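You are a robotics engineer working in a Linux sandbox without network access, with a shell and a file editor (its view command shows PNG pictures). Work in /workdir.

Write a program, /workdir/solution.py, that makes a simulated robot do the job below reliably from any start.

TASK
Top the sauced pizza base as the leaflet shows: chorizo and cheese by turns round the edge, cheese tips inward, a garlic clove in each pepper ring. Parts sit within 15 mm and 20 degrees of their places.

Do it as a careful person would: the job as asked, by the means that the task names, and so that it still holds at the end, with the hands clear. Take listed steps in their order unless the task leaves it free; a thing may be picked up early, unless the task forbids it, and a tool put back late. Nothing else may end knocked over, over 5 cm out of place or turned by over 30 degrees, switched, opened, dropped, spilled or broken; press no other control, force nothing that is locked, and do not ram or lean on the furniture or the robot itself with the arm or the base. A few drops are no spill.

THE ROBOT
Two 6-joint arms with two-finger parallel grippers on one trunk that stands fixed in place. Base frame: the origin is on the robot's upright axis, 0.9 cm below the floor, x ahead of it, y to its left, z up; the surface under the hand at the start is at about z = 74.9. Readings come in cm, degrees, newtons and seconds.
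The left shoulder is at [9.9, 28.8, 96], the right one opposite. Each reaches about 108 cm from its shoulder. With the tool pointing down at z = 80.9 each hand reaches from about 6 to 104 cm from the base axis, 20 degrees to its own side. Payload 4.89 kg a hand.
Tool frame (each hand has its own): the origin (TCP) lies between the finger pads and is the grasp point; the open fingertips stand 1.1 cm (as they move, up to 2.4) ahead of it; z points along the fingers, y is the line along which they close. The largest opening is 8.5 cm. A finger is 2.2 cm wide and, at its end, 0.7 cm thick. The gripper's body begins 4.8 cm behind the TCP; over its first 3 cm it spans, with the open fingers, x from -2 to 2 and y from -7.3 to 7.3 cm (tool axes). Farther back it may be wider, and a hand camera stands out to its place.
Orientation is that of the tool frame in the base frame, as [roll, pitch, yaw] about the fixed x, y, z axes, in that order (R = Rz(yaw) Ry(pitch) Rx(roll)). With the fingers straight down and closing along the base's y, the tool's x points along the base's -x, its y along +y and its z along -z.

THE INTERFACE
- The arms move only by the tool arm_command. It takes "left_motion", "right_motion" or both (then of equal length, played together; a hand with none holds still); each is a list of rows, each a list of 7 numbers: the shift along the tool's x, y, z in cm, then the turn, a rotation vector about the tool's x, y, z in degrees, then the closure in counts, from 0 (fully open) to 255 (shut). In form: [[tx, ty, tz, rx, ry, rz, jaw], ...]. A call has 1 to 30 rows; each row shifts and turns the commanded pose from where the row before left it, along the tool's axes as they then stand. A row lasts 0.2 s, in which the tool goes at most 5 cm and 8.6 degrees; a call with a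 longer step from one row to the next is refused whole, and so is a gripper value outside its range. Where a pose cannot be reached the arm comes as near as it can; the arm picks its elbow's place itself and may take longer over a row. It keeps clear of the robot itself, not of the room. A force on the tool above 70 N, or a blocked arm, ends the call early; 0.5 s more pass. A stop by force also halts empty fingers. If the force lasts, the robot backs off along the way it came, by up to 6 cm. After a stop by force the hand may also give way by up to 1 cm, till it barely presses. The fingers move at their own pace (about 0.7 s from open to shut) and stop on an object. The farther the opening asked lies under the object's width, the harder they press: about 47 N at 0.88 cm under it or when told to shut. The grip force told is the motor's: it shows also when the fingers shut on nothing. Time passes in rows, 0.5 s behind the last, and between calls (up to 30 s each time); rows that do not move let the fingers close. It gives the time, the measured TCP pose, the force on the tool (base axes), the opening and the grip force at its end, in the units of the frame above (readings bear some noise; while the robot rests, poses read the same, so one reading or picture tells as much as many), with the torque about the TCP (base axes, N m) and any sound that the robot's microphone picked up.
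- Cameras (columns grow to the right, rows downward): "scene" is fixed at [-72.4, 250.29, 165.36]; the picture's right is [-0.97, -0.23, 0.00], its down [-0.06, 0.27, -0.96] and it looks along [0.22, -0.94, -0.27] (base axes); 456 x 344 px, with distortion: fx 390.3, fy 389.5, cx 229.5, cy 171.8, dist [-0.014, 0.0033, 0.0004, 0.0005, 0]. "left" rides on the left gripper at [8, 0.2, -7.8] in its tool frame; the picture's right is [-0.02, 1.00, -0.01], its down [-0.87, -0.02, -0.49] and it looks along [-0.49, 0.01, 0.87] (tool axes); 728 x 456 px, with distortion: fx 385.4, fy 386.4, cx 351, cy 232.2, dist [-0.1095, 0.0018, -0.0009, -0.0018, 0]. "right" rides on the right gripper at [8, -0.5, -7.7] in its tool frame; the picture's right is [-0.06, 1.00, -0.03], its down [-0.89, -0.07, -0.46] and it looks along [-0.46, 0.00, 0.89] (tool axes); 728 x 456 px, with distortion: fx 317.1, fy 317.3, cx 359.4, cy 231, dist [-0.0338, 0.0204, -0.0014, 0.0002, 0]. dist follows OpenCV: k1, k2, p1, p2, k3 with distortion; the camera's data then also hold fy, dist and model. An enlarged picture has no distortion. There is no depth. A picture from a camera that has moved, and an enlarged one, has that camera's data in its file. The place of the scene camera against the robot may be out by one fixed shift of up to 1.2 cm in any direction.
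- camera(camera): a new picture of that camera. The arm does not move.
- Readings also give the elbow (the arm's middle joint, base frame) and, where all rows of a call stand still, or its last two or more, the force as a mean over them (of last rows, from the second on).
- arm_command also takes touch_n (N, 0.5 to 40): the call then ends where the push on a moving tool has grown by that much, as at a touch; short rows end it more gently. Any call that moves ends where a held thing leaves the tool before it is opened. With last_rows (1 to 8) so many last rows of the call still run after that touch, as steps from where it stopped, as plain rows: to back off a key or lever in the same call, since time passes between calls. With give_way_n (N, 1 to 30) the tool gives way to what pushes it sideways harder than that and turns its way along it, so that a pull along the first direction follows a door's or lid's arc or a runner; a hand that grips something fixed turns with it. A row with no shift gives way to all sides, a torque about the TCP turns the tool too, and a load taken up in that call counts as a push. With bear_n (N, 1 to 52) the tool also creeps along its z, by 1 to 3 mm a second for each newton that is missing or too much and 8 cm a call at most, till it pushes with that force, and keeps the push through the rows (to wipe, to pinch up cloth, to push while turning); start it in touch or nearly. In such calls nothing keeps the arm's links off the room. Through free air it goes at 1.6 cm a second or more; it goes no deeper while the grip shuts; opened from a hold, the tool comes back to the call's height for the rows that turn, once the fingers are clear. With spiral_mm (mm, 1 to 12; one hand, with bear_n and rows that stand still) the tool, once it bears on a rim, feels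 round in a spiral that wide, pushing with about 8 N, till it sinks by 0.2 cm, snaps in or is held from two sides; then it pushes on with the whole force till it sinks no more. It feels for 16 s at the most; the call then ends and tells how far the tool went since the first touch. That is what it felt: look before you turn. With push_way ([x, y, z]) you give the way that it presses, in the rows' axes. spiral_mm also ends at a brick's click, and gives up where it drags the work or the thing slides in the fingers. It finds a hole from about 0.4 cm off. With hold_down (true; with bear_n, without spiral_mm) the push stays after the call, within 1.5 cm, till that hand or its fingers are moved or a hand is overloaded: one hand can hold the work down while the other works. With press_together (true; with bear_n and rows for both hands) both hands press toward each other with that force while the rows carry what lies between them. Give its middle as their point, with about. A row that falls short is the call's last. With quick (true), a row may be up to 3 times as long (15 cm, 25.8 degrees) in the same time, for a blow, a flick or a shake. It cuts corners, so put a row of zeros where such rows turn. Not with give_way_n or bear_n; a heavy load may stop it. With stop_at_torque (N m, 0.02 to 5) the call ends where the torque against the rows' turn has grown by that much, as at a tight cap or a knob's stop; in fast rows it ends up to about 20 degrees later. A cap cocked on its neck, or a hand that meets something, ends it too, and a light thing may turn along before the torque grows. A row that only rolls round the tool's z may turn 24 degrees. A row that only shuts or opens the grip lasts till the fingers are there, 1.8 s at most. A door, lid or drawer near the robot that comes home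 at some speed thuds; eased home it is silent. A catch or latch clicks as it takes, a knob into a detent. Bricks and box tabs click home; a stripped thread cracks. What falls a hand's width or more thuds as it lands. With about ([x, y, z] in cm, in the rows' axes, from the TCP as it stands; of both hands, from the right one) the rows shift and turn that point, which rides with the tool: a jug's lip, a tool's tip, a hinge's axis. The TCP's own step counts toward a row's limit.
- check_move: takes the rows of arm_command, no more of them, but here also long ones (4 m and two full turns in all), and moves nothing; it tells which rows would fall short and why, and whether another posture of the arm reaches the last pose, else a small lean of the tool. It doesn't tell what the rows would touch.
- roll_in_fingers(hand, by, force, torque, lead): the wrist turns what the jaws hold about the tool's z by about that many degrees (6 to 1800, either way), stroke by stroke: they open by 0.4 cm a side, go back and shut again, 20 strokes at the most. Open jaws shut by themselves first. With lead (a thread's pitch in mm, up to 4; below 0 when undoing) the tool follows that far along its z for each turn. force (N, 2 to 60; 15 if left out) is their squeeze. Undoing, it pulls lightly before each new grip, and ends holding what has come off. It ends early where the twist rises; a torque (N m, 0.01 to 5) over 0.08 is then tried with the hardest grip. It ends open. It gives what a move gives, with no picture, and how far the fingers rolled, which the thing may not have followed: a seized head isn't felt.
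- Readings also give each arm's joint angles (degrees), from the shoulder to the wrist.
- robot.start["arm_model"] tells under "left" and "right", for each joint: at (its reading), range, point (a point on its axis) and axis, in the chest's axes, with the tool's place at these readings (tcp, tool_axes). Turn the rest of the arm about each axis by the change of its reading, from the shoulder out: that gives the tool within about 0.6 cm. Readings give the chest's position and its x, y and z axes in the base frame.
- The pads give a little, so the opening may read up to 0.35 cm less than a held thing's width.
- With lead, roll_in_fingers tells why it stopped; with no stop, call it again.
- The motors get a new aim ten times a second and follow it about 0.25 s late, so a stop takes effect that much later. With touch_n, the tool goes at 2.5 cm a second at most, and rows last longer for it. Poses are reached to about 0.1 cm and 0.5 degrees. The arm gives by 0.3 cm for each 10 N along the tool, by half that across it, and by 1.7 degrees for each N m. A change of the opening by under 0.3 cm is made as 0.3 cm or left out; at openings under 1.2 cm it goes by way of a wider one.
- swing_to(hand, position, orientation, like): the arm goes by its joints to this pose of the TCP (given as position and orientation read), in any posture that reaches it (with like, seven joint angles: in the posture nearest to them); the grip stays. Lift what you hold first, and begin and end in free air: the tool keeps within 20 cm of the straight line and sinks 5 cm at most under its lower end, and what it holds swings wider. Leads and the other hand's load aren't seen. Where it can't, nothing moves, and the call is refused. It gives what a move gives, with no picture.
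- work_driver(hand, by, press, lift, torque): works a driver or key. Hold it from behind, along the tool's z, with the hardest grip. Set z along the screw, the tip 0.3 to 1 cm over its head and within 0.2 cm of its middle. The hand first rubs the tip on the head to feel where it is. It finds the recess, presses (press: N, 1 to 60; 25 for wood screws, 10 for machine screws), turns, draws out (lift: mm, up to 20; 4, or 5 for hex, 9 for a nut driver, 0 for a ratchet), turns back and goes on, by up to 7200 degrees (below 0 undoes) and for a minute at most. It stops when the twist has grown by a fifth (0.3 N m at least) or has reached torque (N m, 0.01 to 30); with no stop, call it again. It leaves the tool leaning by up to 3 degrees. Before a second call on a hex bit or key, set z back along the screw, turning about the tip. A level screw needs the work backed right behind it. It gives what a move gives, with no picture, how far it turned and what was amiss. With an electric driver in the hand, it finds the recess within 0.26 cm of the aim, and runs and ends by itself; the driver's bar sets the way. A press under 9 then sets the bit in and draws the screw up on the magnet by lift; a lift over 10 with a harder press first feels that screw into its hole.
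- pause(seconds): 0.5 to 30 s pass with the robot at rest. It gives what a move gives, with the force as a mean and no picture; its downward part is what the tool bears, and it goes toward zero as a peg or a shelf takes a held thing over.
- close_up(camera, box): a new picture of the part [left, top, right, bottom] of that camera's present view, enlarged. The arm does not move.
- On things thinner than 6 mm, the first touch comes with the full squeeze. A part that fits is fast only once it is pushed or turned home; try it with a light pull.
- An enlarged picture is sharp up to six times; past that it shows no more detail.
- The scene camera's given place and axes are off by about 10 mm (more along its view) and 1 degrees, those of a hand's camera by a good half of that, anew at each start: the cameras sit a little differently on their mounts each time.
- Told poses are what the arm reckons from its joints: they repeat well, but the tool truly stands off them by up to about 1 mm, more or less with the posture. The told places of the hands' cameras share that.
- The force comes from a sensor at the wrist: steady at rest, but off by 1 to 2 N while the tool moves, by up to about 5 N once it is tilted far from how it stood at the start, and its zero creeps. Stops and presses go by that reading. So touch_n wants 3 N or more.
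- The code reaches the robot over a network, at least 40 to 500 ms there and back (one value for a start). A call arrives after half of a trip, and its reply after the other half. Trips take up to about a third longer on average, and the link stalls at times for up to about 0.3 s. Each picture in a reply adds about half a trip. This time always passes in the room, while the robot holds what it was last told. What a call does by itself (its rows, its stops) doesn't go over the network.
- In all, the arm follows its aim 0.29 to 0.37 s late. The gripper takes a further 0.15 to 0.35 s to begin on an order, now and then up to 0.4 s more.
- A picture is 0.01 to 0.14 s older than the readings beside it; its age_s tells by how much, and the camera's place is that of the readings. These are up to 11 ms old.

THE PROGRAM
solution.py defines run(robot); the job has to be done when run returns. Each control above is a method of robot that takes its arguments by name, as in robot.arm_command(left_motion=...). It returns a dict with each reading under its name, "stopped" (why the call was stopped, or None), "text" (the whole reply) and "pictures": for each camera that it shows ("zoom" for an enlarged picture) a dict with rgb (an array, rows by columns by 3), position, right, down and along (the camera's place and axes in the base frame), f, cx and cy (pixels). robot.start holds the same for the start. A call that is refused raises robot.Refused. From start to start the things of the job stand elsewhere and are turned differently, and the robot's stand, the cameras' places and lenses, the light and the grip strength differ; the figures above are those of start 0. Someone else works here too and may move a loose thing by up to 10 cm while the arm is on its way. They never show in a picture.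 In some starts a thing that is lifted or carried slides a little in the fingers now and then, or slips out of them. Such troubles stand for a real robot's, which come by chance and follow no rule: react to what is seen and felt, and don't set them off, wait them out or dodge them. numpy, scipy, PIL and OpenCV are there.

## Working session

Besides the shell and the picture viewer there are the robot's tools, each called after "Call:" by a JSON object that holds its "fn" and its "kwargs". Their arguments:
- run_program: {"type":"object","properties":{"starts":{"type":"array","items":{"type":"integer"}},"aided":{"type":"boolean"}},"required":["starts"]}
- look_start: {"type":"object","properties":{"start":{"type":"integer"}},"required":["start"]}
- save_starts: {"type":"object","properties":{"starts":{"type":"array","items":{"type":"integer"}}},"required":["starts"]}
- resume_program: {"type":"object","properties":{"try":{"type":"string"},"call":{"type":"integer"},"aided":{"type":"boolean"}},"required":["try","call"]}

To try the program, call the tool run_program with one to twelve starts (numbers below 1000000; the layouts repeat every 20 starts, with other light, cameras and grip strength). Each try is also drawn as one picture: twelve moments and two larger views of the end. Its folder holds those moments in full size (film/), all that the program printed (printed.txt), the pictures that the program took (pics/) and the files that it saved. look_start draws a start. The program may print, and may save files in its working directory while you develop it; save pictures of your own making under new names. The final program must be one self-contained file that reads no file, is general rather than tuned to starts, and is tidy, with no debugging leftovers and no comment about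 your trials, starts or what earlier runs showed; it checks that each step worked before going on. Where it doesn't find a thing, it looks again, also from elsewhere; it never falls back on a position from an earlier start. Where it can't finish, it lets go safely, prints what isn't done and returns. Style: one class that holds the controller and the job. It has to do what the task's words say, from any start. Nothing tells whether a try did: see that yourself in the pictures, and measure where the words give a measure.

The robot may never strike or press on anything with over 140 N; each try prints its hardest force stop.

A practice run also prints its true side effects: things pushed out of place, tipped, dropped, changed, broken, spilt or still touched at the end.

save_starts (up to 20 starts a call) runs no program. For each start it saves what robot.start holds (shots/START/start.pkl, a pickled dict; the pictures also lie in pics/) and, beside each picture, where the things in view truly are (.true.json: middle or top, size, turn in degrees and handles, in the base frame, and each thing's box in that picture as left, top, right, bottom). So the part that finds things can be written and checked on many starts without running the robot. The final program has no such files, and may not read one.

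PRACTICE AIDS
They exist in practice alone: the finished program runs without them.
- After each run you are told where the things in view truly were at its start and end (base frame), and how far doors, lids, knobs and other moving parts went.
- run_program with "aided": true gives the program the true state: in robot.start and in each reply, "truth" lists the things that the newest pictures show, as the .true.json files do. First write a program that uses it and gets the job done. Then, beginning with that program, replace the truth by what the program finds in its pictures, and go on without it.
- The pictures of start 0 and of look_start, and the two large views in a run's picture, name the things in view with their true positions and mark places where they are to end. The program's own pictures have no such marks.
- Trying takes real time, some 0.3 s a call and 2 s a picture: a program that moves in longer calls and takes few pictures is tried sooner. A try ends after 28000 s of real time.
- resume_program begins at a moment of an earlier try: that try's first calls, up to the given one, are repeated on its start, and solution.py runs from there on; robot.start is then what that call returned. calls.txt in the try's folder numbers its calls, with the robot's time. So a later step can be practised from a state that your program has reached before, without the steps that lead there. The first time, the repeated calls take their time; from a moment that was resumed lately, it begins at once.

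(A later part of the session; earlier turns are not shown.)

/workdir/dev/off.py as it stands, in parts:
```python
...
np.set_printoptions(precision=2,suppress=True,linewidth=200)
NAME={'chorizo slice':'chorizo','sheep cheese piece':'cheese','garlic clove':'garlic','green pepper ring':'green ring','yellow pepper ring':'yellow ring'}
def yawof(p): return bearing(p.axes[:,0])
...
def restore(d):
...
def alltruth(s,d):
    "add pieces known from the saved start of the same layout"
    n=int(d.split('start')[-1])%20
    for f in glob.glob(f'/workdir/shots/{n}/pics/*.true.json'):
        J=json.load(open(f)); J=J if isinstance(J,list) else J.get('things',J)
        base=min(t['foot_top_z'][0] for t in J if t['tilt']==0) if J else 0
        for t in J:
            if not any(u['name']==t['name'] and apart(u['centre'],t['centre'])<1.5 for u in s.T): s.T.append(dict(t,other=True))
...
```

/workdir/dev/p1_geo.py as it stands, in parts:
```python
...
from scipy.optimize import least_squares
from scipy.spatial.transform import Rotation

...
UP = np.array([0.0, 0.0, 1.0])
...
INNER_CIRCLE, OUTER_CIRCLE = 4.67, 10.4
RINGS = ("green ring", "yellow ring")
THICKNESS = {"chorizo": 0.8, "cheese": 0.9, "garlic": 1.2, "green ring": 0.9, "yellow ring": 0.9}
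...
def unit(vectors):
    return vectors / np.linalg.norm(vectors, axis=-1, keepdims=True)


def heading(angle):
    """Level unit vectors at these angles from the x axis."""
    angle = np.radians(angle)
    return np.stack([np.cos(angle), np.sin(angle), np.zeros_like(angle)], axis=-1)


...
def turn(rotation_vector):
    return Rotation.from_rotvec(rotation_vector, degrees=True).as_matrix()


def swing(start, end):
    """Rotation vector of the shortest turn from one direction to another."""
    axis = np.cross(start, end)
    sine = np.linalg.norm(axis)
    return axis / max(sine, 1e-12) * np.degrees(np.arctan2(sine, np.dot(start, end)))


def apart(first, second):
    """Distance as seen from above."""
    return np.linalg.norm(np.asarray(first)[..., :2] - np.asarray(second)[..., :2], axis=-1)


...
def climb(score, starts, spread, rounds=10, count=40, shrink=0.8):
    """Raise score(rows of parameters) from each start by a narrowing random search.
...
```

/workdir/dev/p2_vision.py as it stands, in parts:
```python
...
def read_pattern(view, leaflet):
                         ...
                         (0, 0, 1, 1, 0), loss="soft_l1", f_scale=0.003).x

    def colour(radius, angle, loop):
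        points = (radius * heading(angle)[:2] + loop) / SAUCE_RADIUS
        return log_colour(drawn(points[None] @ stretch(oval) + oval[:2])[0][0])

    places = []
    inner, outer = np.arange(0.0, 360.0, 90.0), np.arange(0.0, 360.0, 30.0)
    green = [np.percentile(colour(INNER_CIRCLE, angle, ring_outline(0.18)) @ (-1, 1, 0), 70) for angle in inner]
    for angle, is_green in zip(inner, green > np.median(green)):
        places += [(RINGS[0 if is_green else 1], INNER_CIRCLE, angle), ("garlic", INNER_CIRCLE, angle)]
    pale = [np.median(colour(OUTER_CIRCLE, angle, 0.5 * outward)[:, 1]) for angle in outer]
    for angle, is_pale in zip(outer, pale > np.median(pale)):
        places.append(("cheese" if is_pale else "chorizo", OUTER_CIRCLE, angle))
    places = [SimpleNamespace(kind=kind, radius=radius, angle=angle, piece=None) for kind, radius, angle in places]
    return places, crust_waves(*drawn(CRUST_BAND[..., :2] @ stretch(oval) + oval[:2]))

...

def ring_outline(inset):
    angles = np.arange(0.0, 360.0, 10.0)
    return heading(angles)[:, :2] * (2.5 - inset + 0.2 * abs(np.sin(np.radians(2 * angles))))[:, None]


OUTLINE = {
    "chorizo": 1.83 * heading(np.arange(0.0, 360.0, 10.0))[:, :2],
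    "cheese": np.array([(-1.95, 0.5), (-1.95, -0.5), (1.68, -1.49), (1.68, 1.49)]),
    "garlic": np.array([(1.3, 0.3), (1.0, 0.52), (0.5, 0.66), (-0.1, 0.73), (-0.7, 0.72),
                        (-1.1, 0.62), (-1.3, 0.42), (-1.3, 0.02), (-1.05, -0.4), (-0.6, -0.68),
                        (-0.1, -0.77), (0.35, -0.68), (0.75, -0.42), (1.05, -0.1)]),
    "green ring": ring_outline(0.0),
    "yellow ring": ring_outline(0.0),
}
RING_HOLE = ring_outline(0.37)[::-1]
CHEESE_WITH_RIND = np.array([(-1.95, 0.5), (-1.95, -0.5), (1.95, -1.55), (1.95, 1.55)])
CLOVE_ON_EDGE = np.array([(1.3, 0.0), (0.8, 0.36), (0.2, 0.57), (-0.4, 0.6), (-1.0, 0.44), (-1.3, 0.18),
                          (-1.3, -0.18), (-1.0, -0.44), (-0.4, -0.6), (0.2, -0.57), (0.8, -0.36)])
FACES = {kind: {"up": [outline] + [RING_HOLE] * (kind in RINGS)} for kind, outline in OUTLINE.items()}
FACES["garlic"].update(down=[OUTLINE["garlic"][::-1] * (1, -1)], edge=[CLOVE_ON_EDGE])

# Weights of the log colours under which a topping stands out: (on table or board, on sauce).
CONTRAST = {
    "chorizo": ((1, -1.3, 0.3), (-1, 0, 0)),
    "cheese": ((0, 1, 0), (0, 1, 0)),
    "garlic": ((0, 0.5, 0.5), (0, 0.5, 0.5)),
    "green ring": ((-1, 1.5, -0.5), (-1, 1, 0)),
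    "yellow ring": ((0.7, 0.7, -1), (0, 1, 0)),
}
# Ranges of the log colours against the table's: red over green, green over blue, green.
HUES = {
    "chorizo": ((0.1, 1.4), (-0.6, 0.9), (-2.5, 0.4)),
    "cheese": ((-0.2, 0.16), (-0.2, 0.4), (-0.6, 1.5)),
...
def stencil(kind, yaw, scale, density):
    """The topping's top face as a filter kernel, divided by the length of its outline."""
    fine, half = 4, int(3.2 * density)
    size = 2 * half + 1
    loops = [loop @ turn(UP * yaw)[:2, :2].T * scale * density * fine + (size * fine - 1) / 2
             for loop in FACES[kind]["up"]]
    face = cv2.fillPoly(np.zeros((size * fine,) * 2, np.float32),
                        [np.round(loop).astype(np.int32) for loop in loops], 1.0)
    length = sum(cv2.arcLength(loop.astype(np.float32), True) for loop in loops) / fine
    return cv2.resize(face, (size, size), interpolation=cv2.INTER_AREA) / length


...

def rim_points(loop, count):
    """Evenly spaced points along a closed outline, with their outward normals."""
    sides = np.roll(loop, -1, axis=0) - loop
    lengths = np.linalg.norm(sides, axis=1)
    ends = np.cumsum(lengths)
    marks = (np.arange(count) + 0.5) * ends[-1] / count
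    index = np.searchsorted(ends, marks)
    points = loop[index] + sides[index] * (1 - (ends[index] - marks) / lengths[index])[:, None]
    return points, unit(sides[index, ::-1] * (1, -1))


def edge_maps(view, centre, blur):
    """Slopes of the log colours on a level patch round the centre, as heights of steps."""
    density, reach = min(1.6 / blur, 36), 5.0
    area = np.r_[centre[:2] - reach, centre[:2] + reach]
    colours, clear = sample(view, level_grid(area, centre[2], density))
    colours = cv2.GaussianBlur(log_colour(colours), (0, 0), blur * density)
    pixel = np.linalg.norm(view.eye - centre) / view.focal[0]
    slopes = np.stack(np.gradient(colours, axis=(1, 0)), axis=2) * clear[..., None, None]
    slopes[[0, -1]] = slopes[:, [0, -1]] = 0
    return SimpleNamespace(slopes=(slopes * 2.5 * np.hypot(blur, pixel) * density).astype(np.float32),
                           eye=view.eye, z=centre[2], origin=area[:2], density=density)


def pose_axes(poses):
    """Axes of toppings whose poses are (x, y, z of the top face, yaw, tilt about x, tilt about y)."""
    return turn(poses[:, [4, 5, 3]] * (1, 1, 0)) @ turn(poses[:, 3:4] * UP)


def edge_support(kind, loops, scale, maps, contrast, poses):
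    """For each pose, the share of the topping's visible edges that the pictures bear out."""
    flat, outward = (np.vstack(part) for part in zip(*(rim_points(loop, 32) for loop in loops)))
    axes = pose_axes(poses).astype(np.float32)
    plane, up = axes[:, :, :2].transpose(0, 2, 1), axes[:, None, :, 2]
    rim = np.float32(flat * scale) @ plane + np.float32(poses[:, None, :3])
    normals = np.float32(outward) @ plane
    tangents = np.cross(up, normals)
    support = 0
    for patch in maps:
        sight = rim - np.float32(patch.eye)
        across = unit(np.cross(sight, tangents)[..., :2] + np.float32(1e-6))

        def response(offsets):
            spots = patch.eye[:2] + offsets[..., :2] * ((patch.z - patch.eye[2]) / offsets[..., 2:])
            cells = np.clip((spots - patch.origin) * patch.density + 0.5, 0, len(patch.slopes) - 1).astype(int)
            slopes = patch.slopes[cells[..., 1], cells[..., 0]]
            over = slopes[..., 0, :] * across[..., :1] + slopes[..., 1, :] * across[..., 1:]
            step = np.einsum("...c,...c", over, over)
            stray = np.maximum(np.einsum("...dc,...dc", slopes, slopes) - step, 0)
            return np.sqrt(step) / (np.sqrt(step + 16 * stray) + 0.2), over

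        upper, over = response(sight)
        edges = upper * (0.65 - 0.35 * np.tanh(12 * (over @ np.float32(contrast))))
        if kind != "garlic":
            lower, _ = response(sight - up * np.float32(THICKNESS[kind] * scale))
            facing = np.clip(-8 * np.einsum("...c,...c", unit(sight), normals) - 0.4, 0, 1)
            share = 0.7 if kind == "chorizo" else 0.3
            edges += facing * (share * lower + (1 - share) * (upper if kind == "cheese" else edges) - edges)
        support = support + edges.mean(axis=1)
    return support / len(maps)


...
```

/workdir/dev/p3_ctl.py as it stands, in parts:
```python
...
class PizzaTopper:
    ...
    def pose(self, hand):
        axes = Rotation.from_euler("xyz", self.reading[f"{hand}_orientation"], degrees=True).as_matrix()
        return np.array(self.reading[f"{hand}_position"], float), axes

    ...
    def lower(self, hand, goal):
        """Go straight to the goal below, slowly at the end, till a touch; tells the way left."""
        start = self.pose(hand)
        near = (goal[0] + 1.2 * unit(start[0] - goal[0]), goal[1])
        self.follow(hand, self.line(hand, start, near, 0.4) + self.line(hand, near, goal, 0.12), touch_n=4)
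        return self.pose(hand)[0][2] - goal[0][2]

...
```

View /workdir/dev/t.png

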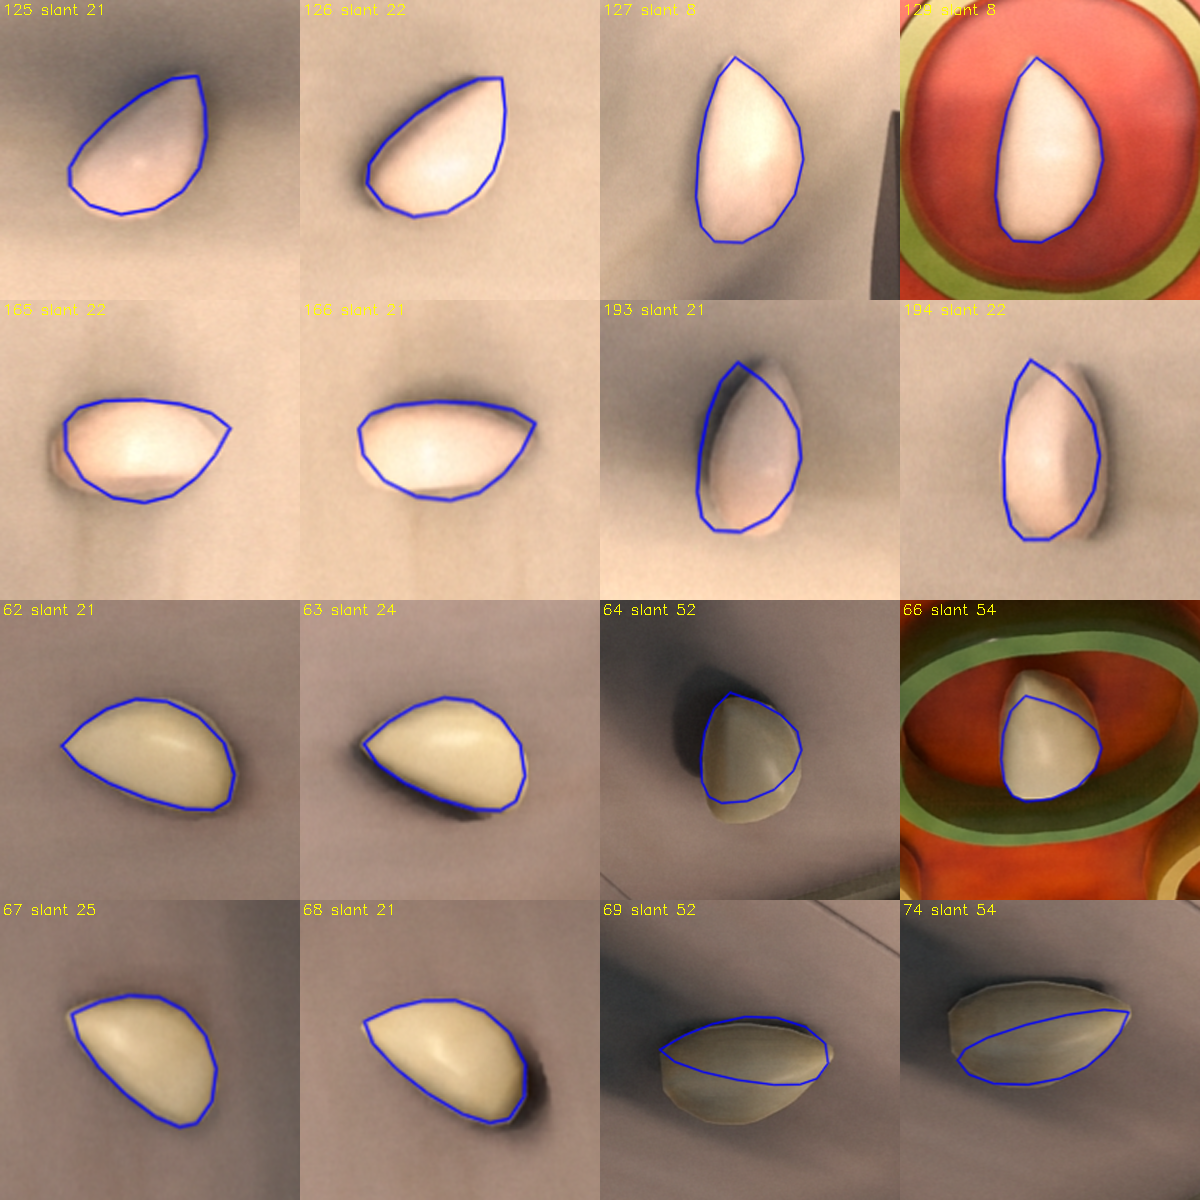

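```bash
cd /workdir/dev; mkdir -p old1; cp p[0-9]_*.py old1/
python3 - <<'E'
import re
s=open('p2_vision.py').read()
a=s.index('def ring_outline'); b=s.index('# Weights of the log colours')
s=s[:a]+'''def ring_outline(inset):
    angles = np.arange(0.0, 360.0, 10.0)
    return heading(angles) * (2.5 - inset + 0.2 * abs(np.sin(np.radians(2 * angles))))[:, None]


def silhouette(points, side=UP):
    """The loop of the points that outline a convex body seen from that side, counter-clockwise."""
    return points[ConvexHull(points @ turn(swing(UP, side))[:, :2]).vertices]


# A clove is a row of ovals along its x axis: (x, y of the oval's middle, half width, half height).
CLOVE_OVALS = ((-1.3, 0.22, 0.2, 0.2), (-1.07, 0.12, 0.51, 0.42), (-0.6, 0.02, 0.7, 0.57), (-0.1, -0.02, 0.75, 0.6),
               (0.4, 0.01, 0.66, 0.52), (0.9, 0.14, 0.41, 0.31), (1.3, 0.3, 0.03, 0.03))
CLOVE = np.array([(x, y + width * cosine, height * sine) for x, y, width, height in CLOVE_OVALS
                  for cosine, sine, _ in heading(np.arange(0.0, 360.0, 22.5))])
OUTLINE = {
    "chorizo": 1.83 * heading(np.arange(0.0, 360.0, 10.0)),
    "cheese": np.array([(-1.95, 0.5, 0), (-1.95, -0.5, 0), (1.68, -1.49, 0), (1.68, 1.49, 0)]),
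    "garlic": silhouette(CLOVE),
    "green ring": ring_outline(0.0),
    "yellow ring": ring_outline(0.0),
}
RING_HOLE = ring_outline(0.37)[::-1]
CHEESE_WITH_RIND = np.array([(-1.95, 0.5, 0), (-1.95, -0.5, 0), (1.95, -1.55, 0), (1.95, 1.55, 0)])
LOOPS = {kind: [outline] + [RING_HOLE] * (kind in RINGS) for kind, outline in OUTLINE.items()}
BODY = {kind: np.vstack([outline + side * UP * THICKNESS[kind] for side in (-0.5, 0.5)])
        for kind, outline in {**OUTLINE, "cheese": CHEESE_WITH_RIND}.items()}
BODY["garlic"] = CLOVE
ALL_SIDES = np.array([heading(137.5 * index) * np.sqrt(1 - height ** 2) + UP * height
                      for index, height in enumerate(np.linspace(-0.997, 0.997, 300))], np.float32)

'''+s[b:]
s=s.replace('''loops = [loop @ turn(UP * yaw)[:2, :2].T * scale * density * fine + (size * fine - 1) / 2
             for loop in FACES[kind]["up"]]''','''loops = [loop @ turn(UP * yaw)[:2].T * scale * density * fine + (size * fine - 1) / 2 for loop in LOOPS[kind]]''')
a=s.index('def rim_points'); b=s.index('def edge_maps')
s=s[:a]+'''def rim_points(loop, count):
    """Evenly spaced points along a closed outline, and its direction at each."""
    sides = np.roll(loop, -1, axis=0) - loop
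    lengths = np.linalg.norm(sides, axis=1)
    ends = np.cumsum(lengths)
    marks = (np.arange(count) + 0.5) * ends[-1] / count
    index = np.searchsorted(ends, marks)
    return loop[index] + sides[index] * (1 - (ends[index] - marks) / lengths[index])[:, None], unit(sides[index])


@lru_cache(maxsize=None)
def rim_table(kind):
    if kind == "garlic":
        return np.float32([rim_points(silhouette(CLOVE, side), 32) for side in ALL_SIDES]).swapaxes(0, 1)
    return np.float32(np.hstack([rim_points(loop, 32) for loop in LOOPS[kind]]))[:, None]


def rims(kind, scale, axes, toward_eye):
    """For toppings with these axes: points along the edges that show, their direction, and the way outward.

    The edges are a clove's silhouette, about its middle, and otherwise those of the top face, about that.
    """
    if kind == "garlic":
        facing = np.float32(unit(toward_eye))
        local = rim_table(kind)[:, (np.einsum("pi,pij->pj", facing, axes) @ ALL_SIDES.T).argmax(axis=1)]
    else:
        facing, local = axes[:, :, 2], rim_table(kind)
    points, tangents = local @ axes.transpose(0, 2, 1)
    return points * np.float32(scale), tangents, np.cross(tangents, facing[:, None])


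'''+s[b:]
a=s.index('def pose_axes'); b=s.index('        def response(offsets)')
s=s[:a]+'''def pose_axes(poses):
    """Axes of toppings whose poses are (x, y, z of the edges' middle, yaw, tilt about x, tilt about y, roll)."""
    return turn(poses[:, [4, 5, 3]] * (1, 1, 0)) @ Rotation.from_euler("xz", poses[:, [6, 3]], degrees=True).as_matrix()


def edge_support(kind, scale, maps, contrast, poses):
    """For each pose, the share of the topping's visible edges that the pictures bear out."""
    axes = pose_axes(poses).astype(np.float32)
    support = 0
    for patch in maps:
        toward_eye = patch.eye - poses[:, :3]
        rim, tangents, normals = rims(kind, scale, axes, toward_eye)
        sight = rim - np.float32(toward_eye[:, None])
        across = unit(np.cross(sight, tangents)[..., :2] + np.float32(1e-6))

'''+s[b:]
s=s.replace("response(sight - up * np.float32(THICKNESS[kind] * scale))","response(sight - axes[:, None, :, 2] * np.float32(THICKNESS[kind] * scale))")
s=s.replace("colour(INNER_CIRCLE, angle, ring_outline(0.18))","colour(INNER_CIRCLE, angle, ring_outline(0.18)[:, :2])")
open('p2_vision.py','w').write(s)
s=open('p1_geo.py').read()
s=s.replace("from scipy.spatial.transform","from scipy.spatial import ConvexHull\nfrom scipy.spatial.transform")
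open('p1_geo.py','w').write(s)
E
cat > t16.py <<'E'
from off import *
import off
# gather garlic views with truth
items=[]
for d in sorted(glob.glob('/workdir/runs/009_*')):
    s=restore(d); used=set()
    for g,idx,search,p in s.fits:
        if g.kind!='garlic' or p.score<.2: continue
        for i in idx:
            t=[t for t in s.log[i]['truth'] if t['name']=='garlic clove' and apart(t['centre'],p.centre)<.8]
            if not t: continue
            t=t[0]; v=s.view(s.log[i]); c=np.array(t['centre']); loc=unit(v.eye-c)@turn(UP*t['yaw']); key=(tuple(np.round(loc*4)),t['tilt']>50)
            if key in used or np.linalg.norm(v.eye-c)>27: continue
            used.add(key)
            on=int(apart(c,s.pizza.centre)<13)
            items.append(dict(m=[edge_maps(v,c,b) for b in (.07,.03)],c=c,yaw=t['yaw'],tilt=t['tilt'],k=s.pizza.scale,on=on,loc=loc,run=d,i=i,foot=t['foot_top_z']))
print(len(items),sorted(int(np.degrees(np.arccos(x['loc'][2]))) for x in items),[x['foot'] for x in items if x['tilt']>50][:1])
con=CONTRAST['garlic'][0]
def setshape(q):
    o=q[:28].reshape(7,4)
    off.CLOVE=np.array([(x,y+w*c,h*np.sign(s_)*abs(s_)**q[29]*(1+q[28]*c)+q[30]+q[31]*x) for x,y,w,h in o for c,s_,_ in heading(np.arange(0.,360.,22.5))])
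def one(x,pose,b):
    ax=pose_axes(pose[None])[0]; m=x['m'][b]; side=unit(m.eye-pose[:3])@ax
    off.rim_table=lambda k: np.float32([rim_points(silhouette(off.CLOVE,side),32)]*1).swapaxes(0,1); off.ALL_SIDES=np.float32([side])
    return edge_support('garlic',x['k'],[m],con,pose[None])[0]
RT,AS=off.rim_table,off.ALL_SIDES
q=np.r_[np.ravel(CLOVE_OVALS),0,1,0,0]
for it in range(3):
    setshape(q); off.rim_table,off.ALL_SIDES=RT,AS; RT.cache_clear()
    for x in items:
        st=[np.r_[x['c'],x['yaw'],0,0,sg*x['tilt']] for sg in (1,-1)]
        for b,sh in ((0,1),(1,.4)): st,sc=climb(lambda P:edge_support('garlic',x['k'],[x['m'][b]],con,P),st,np.array([.08,.08,0,1,0,0,0])*sh)
        x['pose'],x['sc']=st[0],sc
    print('mean',np.mean([x['sc'][0] for x in items]),[(x['pose'][6],x['sc']) for x in items if x['tilt']>50])
    def score(Q):
        r=[]
        for q_ in Q: setshape(q_); r.append(np.mean([one(x,x['pose'],int(it>0))*(3 if x['tilt']>50 else 2 if x['loc'][2]<.7 else 1) for x in items]))
        return np.array(r)
    q=climb(score,q,np.r_[np.tile([.008,.012,.015,.025],7),.05,.05,.01,.01],14,40,.9)[0][0]
    print(q[:28].reshape(7,4).round(2).tolist(),q[28:])
pickle.dump([{k:v for k,v in x.items() if k!='m'} for x in items],open('gar.pkl','wb'))
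E
time python3 t16.py
```

```text
58 [5, 5, 6, 7, 7, 11, 14, 16, 20, 20, 21, 21, 21, 21, 21, 21, 21, 21, 21, 21, 21, 21, 21, 21, 21, 22, 22, 22, 22, 22, 22, 22, 22, 23, 23, 24, 24, 27, 27, 27, 28, 28, 28, 29, 29, 29, 29, 29, 30, 32, 32, 33, 33, 33, 34, 34, 37, 53] [[73.4, 75.2]]
mean 0.61560434 [(np.float64(-107.0), array([0.39, 0.37], dtype=float32)), (np.float64(107.0), array([0.48, 0.47], dtype=float32)), (np.float64(-107.0), array([0.36, 0.29], dtype=float32)), (np.float64(-107.0), array([0.41, 0.38], dtype=float32))]
[[-1.28, 0.21, 0.2, 0.14], [-1.07, 0.14, 0.47, 0.39], [-0.59, 0.01, 0.68, 0.57], [-0.1, -0.03, 0.73, 0.57], [0.39, 0.01, 0.63, 0.51], [0.9, 0.14, 0.38, 0.3], [1.3, 0.29, 0.05, 0.01]] [-0.02  0.99  0.01 -0.01]
mean 0.6234059 [(np.float64(-107.0), array([0.42, 0.4 ], dtype=float32)), (np.float64(107.0), array([0.51, 0.46], dtype=float32)), (np.float64(-107.0), array([0.35, 0.27], dtype=float32)), (np.float64(-107.0), array([0.41, 0.38], dtype=float32))]
[[-1.28, 0.22, 0.2, 0.12], [-1.06, 0.14, 0.47, 0.38], [-0.59, 0.01, 0.67, 0.56], [-0.1, -0.03, 0.72, 0.56], [0.38, 0.01, 0.64, 0.48], [0.9, 0.13, 0.38, 0.31], [1.3, 0.29, 0.06, -0.01]] [-0.04  1.04  0.01 -0.02]
mean 0.6286435 [(np.float64(-107.0), array([0.42, 0.4 ], dtype=float32)), (np.float64(107.0), array([0.51, 0.47], dtype=float32)), (np.float64(-107.0), array([0.36, 0.31], dtype=float32)), (np.float64(-107.0), array([0.42, 0.39], dtype=float32))]
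[[-1.28, 0.21, 0.21, 0.1], [-1.07, 0.14, 0.46, 0.36], [-0.59, 0.01, 0.68, 0.55], [-0.1, -0.02, 0.72, 0.55], [0.38, 0.0, 0.64, 0.49], [0.9, 0.14, 0.38, 0.31], [1.3, 0.29, 0.06, -0.0]] [-0.05  1.05  0.01 -0.03]
real	0m46.928s
user	0m44.658s
sys	0m0.730s
```

```bash
cd /workdir; ls dev; wc -l dev/p*.py
```

```text
above.png
base.py
c.py
cal.py
cal0.npy
cal0.pkl
cal1.pkl
cal3.npy
cal3.pkl
cal7.npy
cal7.pkl
cand.pkl
collect.py
collect2.py
crust.py
det0.pkl
det1.pkl
det3.pkl
det7.pkl
devlog.py
exp1.py
exp2.py
gar.pkl
geo.py
l.py
leaf0.png
leaf22.png
m.py
mk.sh
mont0.png
mont1.png
mont2.png
mont3.png
mont4.png
off.py
old1
p1_geo.py
p2_vision.py
p3_ctl.py
p4_job.py
shapes.pkl
shp.py
t.png
t1.py
t10.py
t11.py
t12.py
t13.py
t14.py
t15.py
t16.py
t2.png
t2.py
t3.py
t4.py
t5.py
t6.py
t7.py
t8.py
t9.py
  249 dev/p1_geo.py
  588 dev/p2_vision.py
  387 dev/p3_ctl.py
  245 dev/p4_job.py
 1469 total
```

```bash
cd /workdir/dev; cat p1_geo.py
```

```text
"""Top a sauced pizza base as its leaflet shows.

Lengths are in cm, angles in degrees and forces in newtons, all in the robot's base frame.
The toppings' shapes are given for a sauce disc of radius SAUCE_RADIUS and scale with it.
"""
from functools import lru_cache, partial
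from itertools import combinations, product
from types import SimpleNamespace

import cv2
import numpy as np
from scipy.ndimage import gaussian_filter, gaussian_filter1d
from scipy.optimize import least_squares
from scipy.spatial import ConvexHull
from scipy.spatial.transform import Rotation

SIDE = {"left": 1, "right": -1}
UP = np.array([0.0, 0.0, 1.0])
COMPASS = np.array([(np.cos(angle), np.sin(angle), 0.0) for angle in np.arange(8) * np.pi / 4])
FINGERS_DOWN = np.diag([-1.0, 1.0, -1.0])
WORK_AREA = (24.0, -72.0, 122.0, 72.0)
RELIEF_DENSITY = 8
NOMINAL_TABLE = 74.9
JAW_GAPS = (0.0, 1.13, 2.12, 3.24, 4.23, 5.24, 6.83, 8.5)
JAW_COUNTS = (252, 220, 190, 160, 130, 100, 50, 0)
WIDE_OPEN = JAW_GAPS[-1]
FREE_SIGHT = np.array([-np.sin(0.3), 0.0, np.cos(0.3)])
JOINT_SHELL = 7.0 * Rotation.create_group("I").apply([0.6, 0.0, 0.8])

SAUCE_RADIUS = 13.0
SAUCE_HEIGHT = 1.27
PAN_RADIUS = 15.0
CRUST_HEIGHT = 1.5
PAN_PROFILE = ((13.2, SAUCE_HEIGHT), (14.0, SAUCE_HEIGHT + CRUST_HEIGHT), (14.5, 3.35), (PAN_RADIUS, 3.35))
BOARD_HEIGHT = 1.2
# The leaflet, in units of its width: (right, up the sheet) from the middle of its lower edge.
LEAFLET_SLOPE = 60.0
LEAFLET_LENGTH = 0.73
LEAFLET_DISCS = np.array([(-0.36, 0.46), (-0.12, 0.46), (0.12, 0.46), (0.36, 0.46),
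                          (-0.36, 0.151), (-0.12, 0.146), (0.12, 0.174), (0.36, 0.164)])
LEAFLET_DISC_SIZES = np.array([(0.095, 0.078)] * 7 + [(0.095, 0.095)])
LEAFLET_ICONS = np.array([(-0.041, 0.612), (0.199, 0.612), (0.439, 0.612), (-0.281, 0.302), (-0.041, 0.302)])
INNER_CIRCLE, OUTER_CIRCLE = 4.67, 10.4

RINGS = ("green ring", "yellow ring")
THICKNESS = {"chorizo": 0.8, "cheese": 0.9, "garlic": 1.2, "green ring": 0.9, "yellow ring": 0.9}
SQUEEZE = {"chorizo": 0.25, "cheese": 0.14, "garlic": 0.22, "green ring": 0.35, "yellow ring": 0.35}
SYMMETRY = {"chorizo": 15, "cheese": 360, "garlic": 360, "green ring": 90, "yellow ring": 90}
PLACE_TOLERANCE, TURN_TOLERANCE = 0.65, 13.0
SEEN, SURE = 0.24, 0.3
HOVER = 4.5
PAD_WIDTH = 2.2

# Ways to hold a topping: (closing direction, x of the pads' middle, cost) in its own frame.
RING_GRIPS = [(angle, 0.0, {0: 0, 45: 8}.get(angle % 90, 16)) for angle in np.arange(0.0, 180.0, 22.5)]
GRIPS = {"chorizo": [(angle, 0.0, 0) for angle in np.arange(0.0, 180.0, 15.0)],
         "cheese": [(0.0, 0.0, 0), (90.0, 1.1, 0), (75.0, 1.4, 0), (105.0, 1.4, 0)],
         "garlic": [(90.0, -0.1, 0), (75.0, -0.1, 12), (105.0, -0.1, 12), (0.0, 0.0, 15)],
         "green ring": RING_GRIPS, "yellow ring": RING_GRIPS}
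# Free room beside the closed fingers, and what it costs to have no more than that.
ROOM_COSTS = ((1.3, 0), (0.9, 2), (0.65, 6), (0.45, 14), (0.3, 30), (0.15, 55))
REGRASP_COST = 45


# Camera places for the left hand; the right hand's are mirrored.
SWEEP = ((36, 40, 10, 0), (58, 42, 9, 0), (79, 44, 15, 3), (68, 24, 30, 14), (58, 16, 10, 0), (36, 12, 10, 0))
SWEEP_SHIFTS = ((0, 0, 0), (4, -6, -3), (-4, 7, -6))
CALIBRATION_VIEWS = (((-24, 4, 29), -30), ((-2, 22, 30), 60), ((-6, -18, 32), -110),
                     ((-12, 20, 30), -120), ((-14, -16, 30), 50), ((3, 4, 25), -20))


# ---------------------------------------------------------------- geometry

def unit(vectors):
    return vectors / np.linalg.norm(vectors, axis=-1, keepdims=True)


def heading(angle):
    """Level unit vectors at these angles from the x axis."""
    angle = np.radians(angle)
    return np.stack([np.cos(angle), np.sin(angle), np.zeros_like(angle)], axis=-1)


def bearing(vector):
    return np.degrees(np.arctan2(vector[..., 1], vector[..., 0]))


def wrap(angle, period=360.0):
    return (angle + period / 2) % period - period / 2


def turn(rotation_vector):
    return Rotation.from_rotvec(rotation_vector, degrees=True).as_matrix()


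def swing(start, end):
    """Rotation vector of the shortest turn from one direction to another."""
    axis = np.cross(start, end)
    sine = np.linalg.norm(axis)
    return axis / max(sine, 1e-12) * np.degrees(np.arctan2(sine, np.dot(start, end)))


def apart(first, second):
    """Distance as seen from above."""
    return np.linalg.norm(np.asarray(first)[..., :2] - np.asarray(second)[..., :2], axis=-1)


def level_grid(area, z, density):
    """Points of a level plane; rows run along y and columns along x."""
    x, y = np.meshgrid(area[0] + np.arange(round((area[2] - area[0]) * density)) / density,
                       area[1] + np.arange(round((area[3] - area[1]) * density)) / density)
    return np.dstack([x, y, np.full_like(x, z)]).astype(np.float32)


def height_at(relief, points):
    """The heights that a map of the work area gives under these points."""
    cells = np.round((points[..., :2] - WORK_AREA[:2]) * RELIEF_DENSITY).astype(int)
    cells = np.clip(cells, 0, np.array(relief.shape[::-1]) - 1)
    return relief[cells[..., 1], cells[..., 0]]


def climb(score, starts, spread, rounds=10, count=40, shrink=0.8):
    """Raise score(rows of parameters) from each start by a narrowing random search.

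    Returns the results and their scores, the best first.
    """
    noise = np.random.default_rng(0)
    best = np.array(starts, float, ndmin=2)
    rows, size = np.arange(len(best))[:, None], best.shape[1]
    blend = best
    for step in range(rounds):
        trials = blend[:, None] + noise.normal(size=(len(best), count, size)) * spread * shrink ** step
        trials[:, 0], trials[:, 1] = best, blend
        scores = score(trials.reshape(-1, size)).reshape(len(best), count)
        leaders = trials[rows, np.argsort(-scores, axis=1)[:, :count // 8]]
        best, blend = leaders[:, 0], leaders.mean(axis=1)
    order = np.argsort(-scores.max(axis=1))
    return best[order], scores.max(axis=1)[order]


def fingertip(gap):
    """How far the fingertips stand ahead of the TCP; their links swing on an arc."""
    return np.sqrt(5.75 ** 2 - (gap / 2 - 0.57) ** 2) - 3.3


def finger_boxes(gap):
    """Pads, finger links and knuckles as boxes (low corner, high corner) in the tool frame."""
    tip, boxes = fingertip(gap), []
    for side in (-1, 1):
        for half_width, inner, outer, top, bottom in ((1.1, 0.0, 0.78, 3.9, 0.0),
                                                      (1.4, 0.7, 1.5, 3.9, 1.8),
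                                                      (2.0, 0.0, 3.1, 8.0, 3.7)):
            low, high = sorted((side * (gap / 2 + inner), side * (gap / 2 + outer)))
            boxes.append(((-half_width, low, tip - top), (half_width, high, tip - bottom)))
    return boxes


def box_points(low, high, spacing):
    """Points all over the faces of a box."""
    lines = [np.linspace(a, b, int(np.ceil((b - a) / spacing)) + 1) for a, b in zip(low, high)]
    points = np.stack(np.meshgrid(*lines), axis=-1).reshape(-1, 3)
    return points[(np.isclose(points, low) | np.isclose(points, high)).any(axis=1)]


@lru_cache(maxsize=256)
def hand_points(gap, margin):
    """The hand's outside in the tool frame, widened sideways by the margin."""
    body = [((-4.2, -6.6, -9.5), (4.2, 6.6, -6.0)), ((-4.5, -4.5, -20.0), (4.5, 4.5, -7.0)),
            ((4.0, -3.5, -13.0), (12.0, 3.5, -6.0))]
    wider = np.array([margin, margin, 0.0])
    boxes = zip(finger_boxes(gap) + body, [0.3, 0.7, 1.0] * 2 + [2.0] * 3)
    return np.vstack([box_points(low - wider, high + wider, spacing) for (low, high), spacing in boxes])


def tool_axes(yaw, lean=(0.0, 0.0, 0.0)):
    """The tool turned about the vertical and then leant by a level rotation vector."""
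    return turn(lean) @ turn(UP * yaw) @ FINGERS_DOWN


def above(pose):
    """The pose from which the hand comes down to this one, square to its closing direction."""
    position, axes = pose
    return position + HOVER * unit(UP - axes[2, 1] * axes[:, 1]), axes


# ---------------------------------------------------------------- cameras

def make_view(picture, hand, fingers):
    """A picture with its camera; `told` keeps the camera's place before calibration."""
    eye = np.array(picture["position"], float)
    axes = np.array([picture["right"], picture["down"], picture["along"]], float)
    return SimpleNamespace(
        hand=hand, rgb=np.ascontiguousarray(picture["rgb"], np.float32), eye=eye, axes=axes, told=(eye, axes),
        focal=np.array([picture["f"], picture.get("fy", picture["f"])]),
        centre=np.array([picture["cx"], picture["cy"]]),
        dist=np.array(picture.get("dist", np.zeros(5)), float),
        fingers=fingers, clear=np.ones(picture["rgb"].shape[:2], np.uint8))


def remounted(view, error):
    """The view with the shift and turn of the camera on its mount taken into account."""
    eye, axes = view.told
    return SimpleNamespace(**{**vars(view), "eye": eye + error[:3] @ axes,
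                              "axes": turn(error[3:]) @ axes})


def project(view, points):
    local = (points - view.eye) @ view.axes.T
    flat = np.clip(local[..., :2] / np.maximum(local[..., 2:], 1e-3), -1.5, 1.5)
    x, y = flat[..., 0], flat[..., 1]
    k1, k2, p1, p2, k3 = view.dist
    square = x * x + y * y
    capped = np.minimum(square, 2.5)
    radial = 1 + capped * (k1 + capped * (k2 + capped * k3))
    bent = np.stack([x * radial + 2 * p1 * x * y + p2 * (square + 2 * x * x),
                     y * radial + 2 * p2 * x * y + p1 * (square + 2 * y * y)], axis=-1)
    return bent * view.focal + view.centre


def cast(eye, directions, z):
    """Where rays from the eye meet the level z."""
    return eye + directions * (z - eye[2]) / directions[..., 2:]


def sample(view, points):
    """The colours seen at a grid of points, and whether each point is in clear view."""
    pixels = project(view, points).astype(np.float32)
    colours = cv2.remap(view.rgb, pixels, None, cv2.INTER_LINEAR,
                        borderMode=cv2.BORDER_REPLICATE)
    ahead = unit(points - view.eye) @ view.axes[2] > 0.58
    return colours, (cv2.remap(view.clear, pixels, None, cv2.INTER_NEAREST) > 0) & ahead


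def hide(view, corners, margin):
    """Mark the part of the view that a convex body with these corners covers."""
    corners = np.asarray(corners, float)
    shares = np.linspace(0, 0.5, 4)[:, None, None, None]
    points = (corners[:, None] * shares + corners[None] * (1 - shares)).reshape(-1, 3)
    points = points[(points - view.eye) @ view.axes[2] > 0.5]
    if len(points) > 2:
        hull = cv2.convexHull(project(view, points).astype(np.int32))
        cv2.fillConvexPoly(view.clear, hull, 0)
        cv2.polylines(view.clear, [hull], True, 0, int(2 * np.radians(margin) * view.focal[0]) + 1)


def log_colour(colours):
    """Differences of this depend little on the light and on the camera's colour cast."""
    return np.log(colours + np.float32(15))
```

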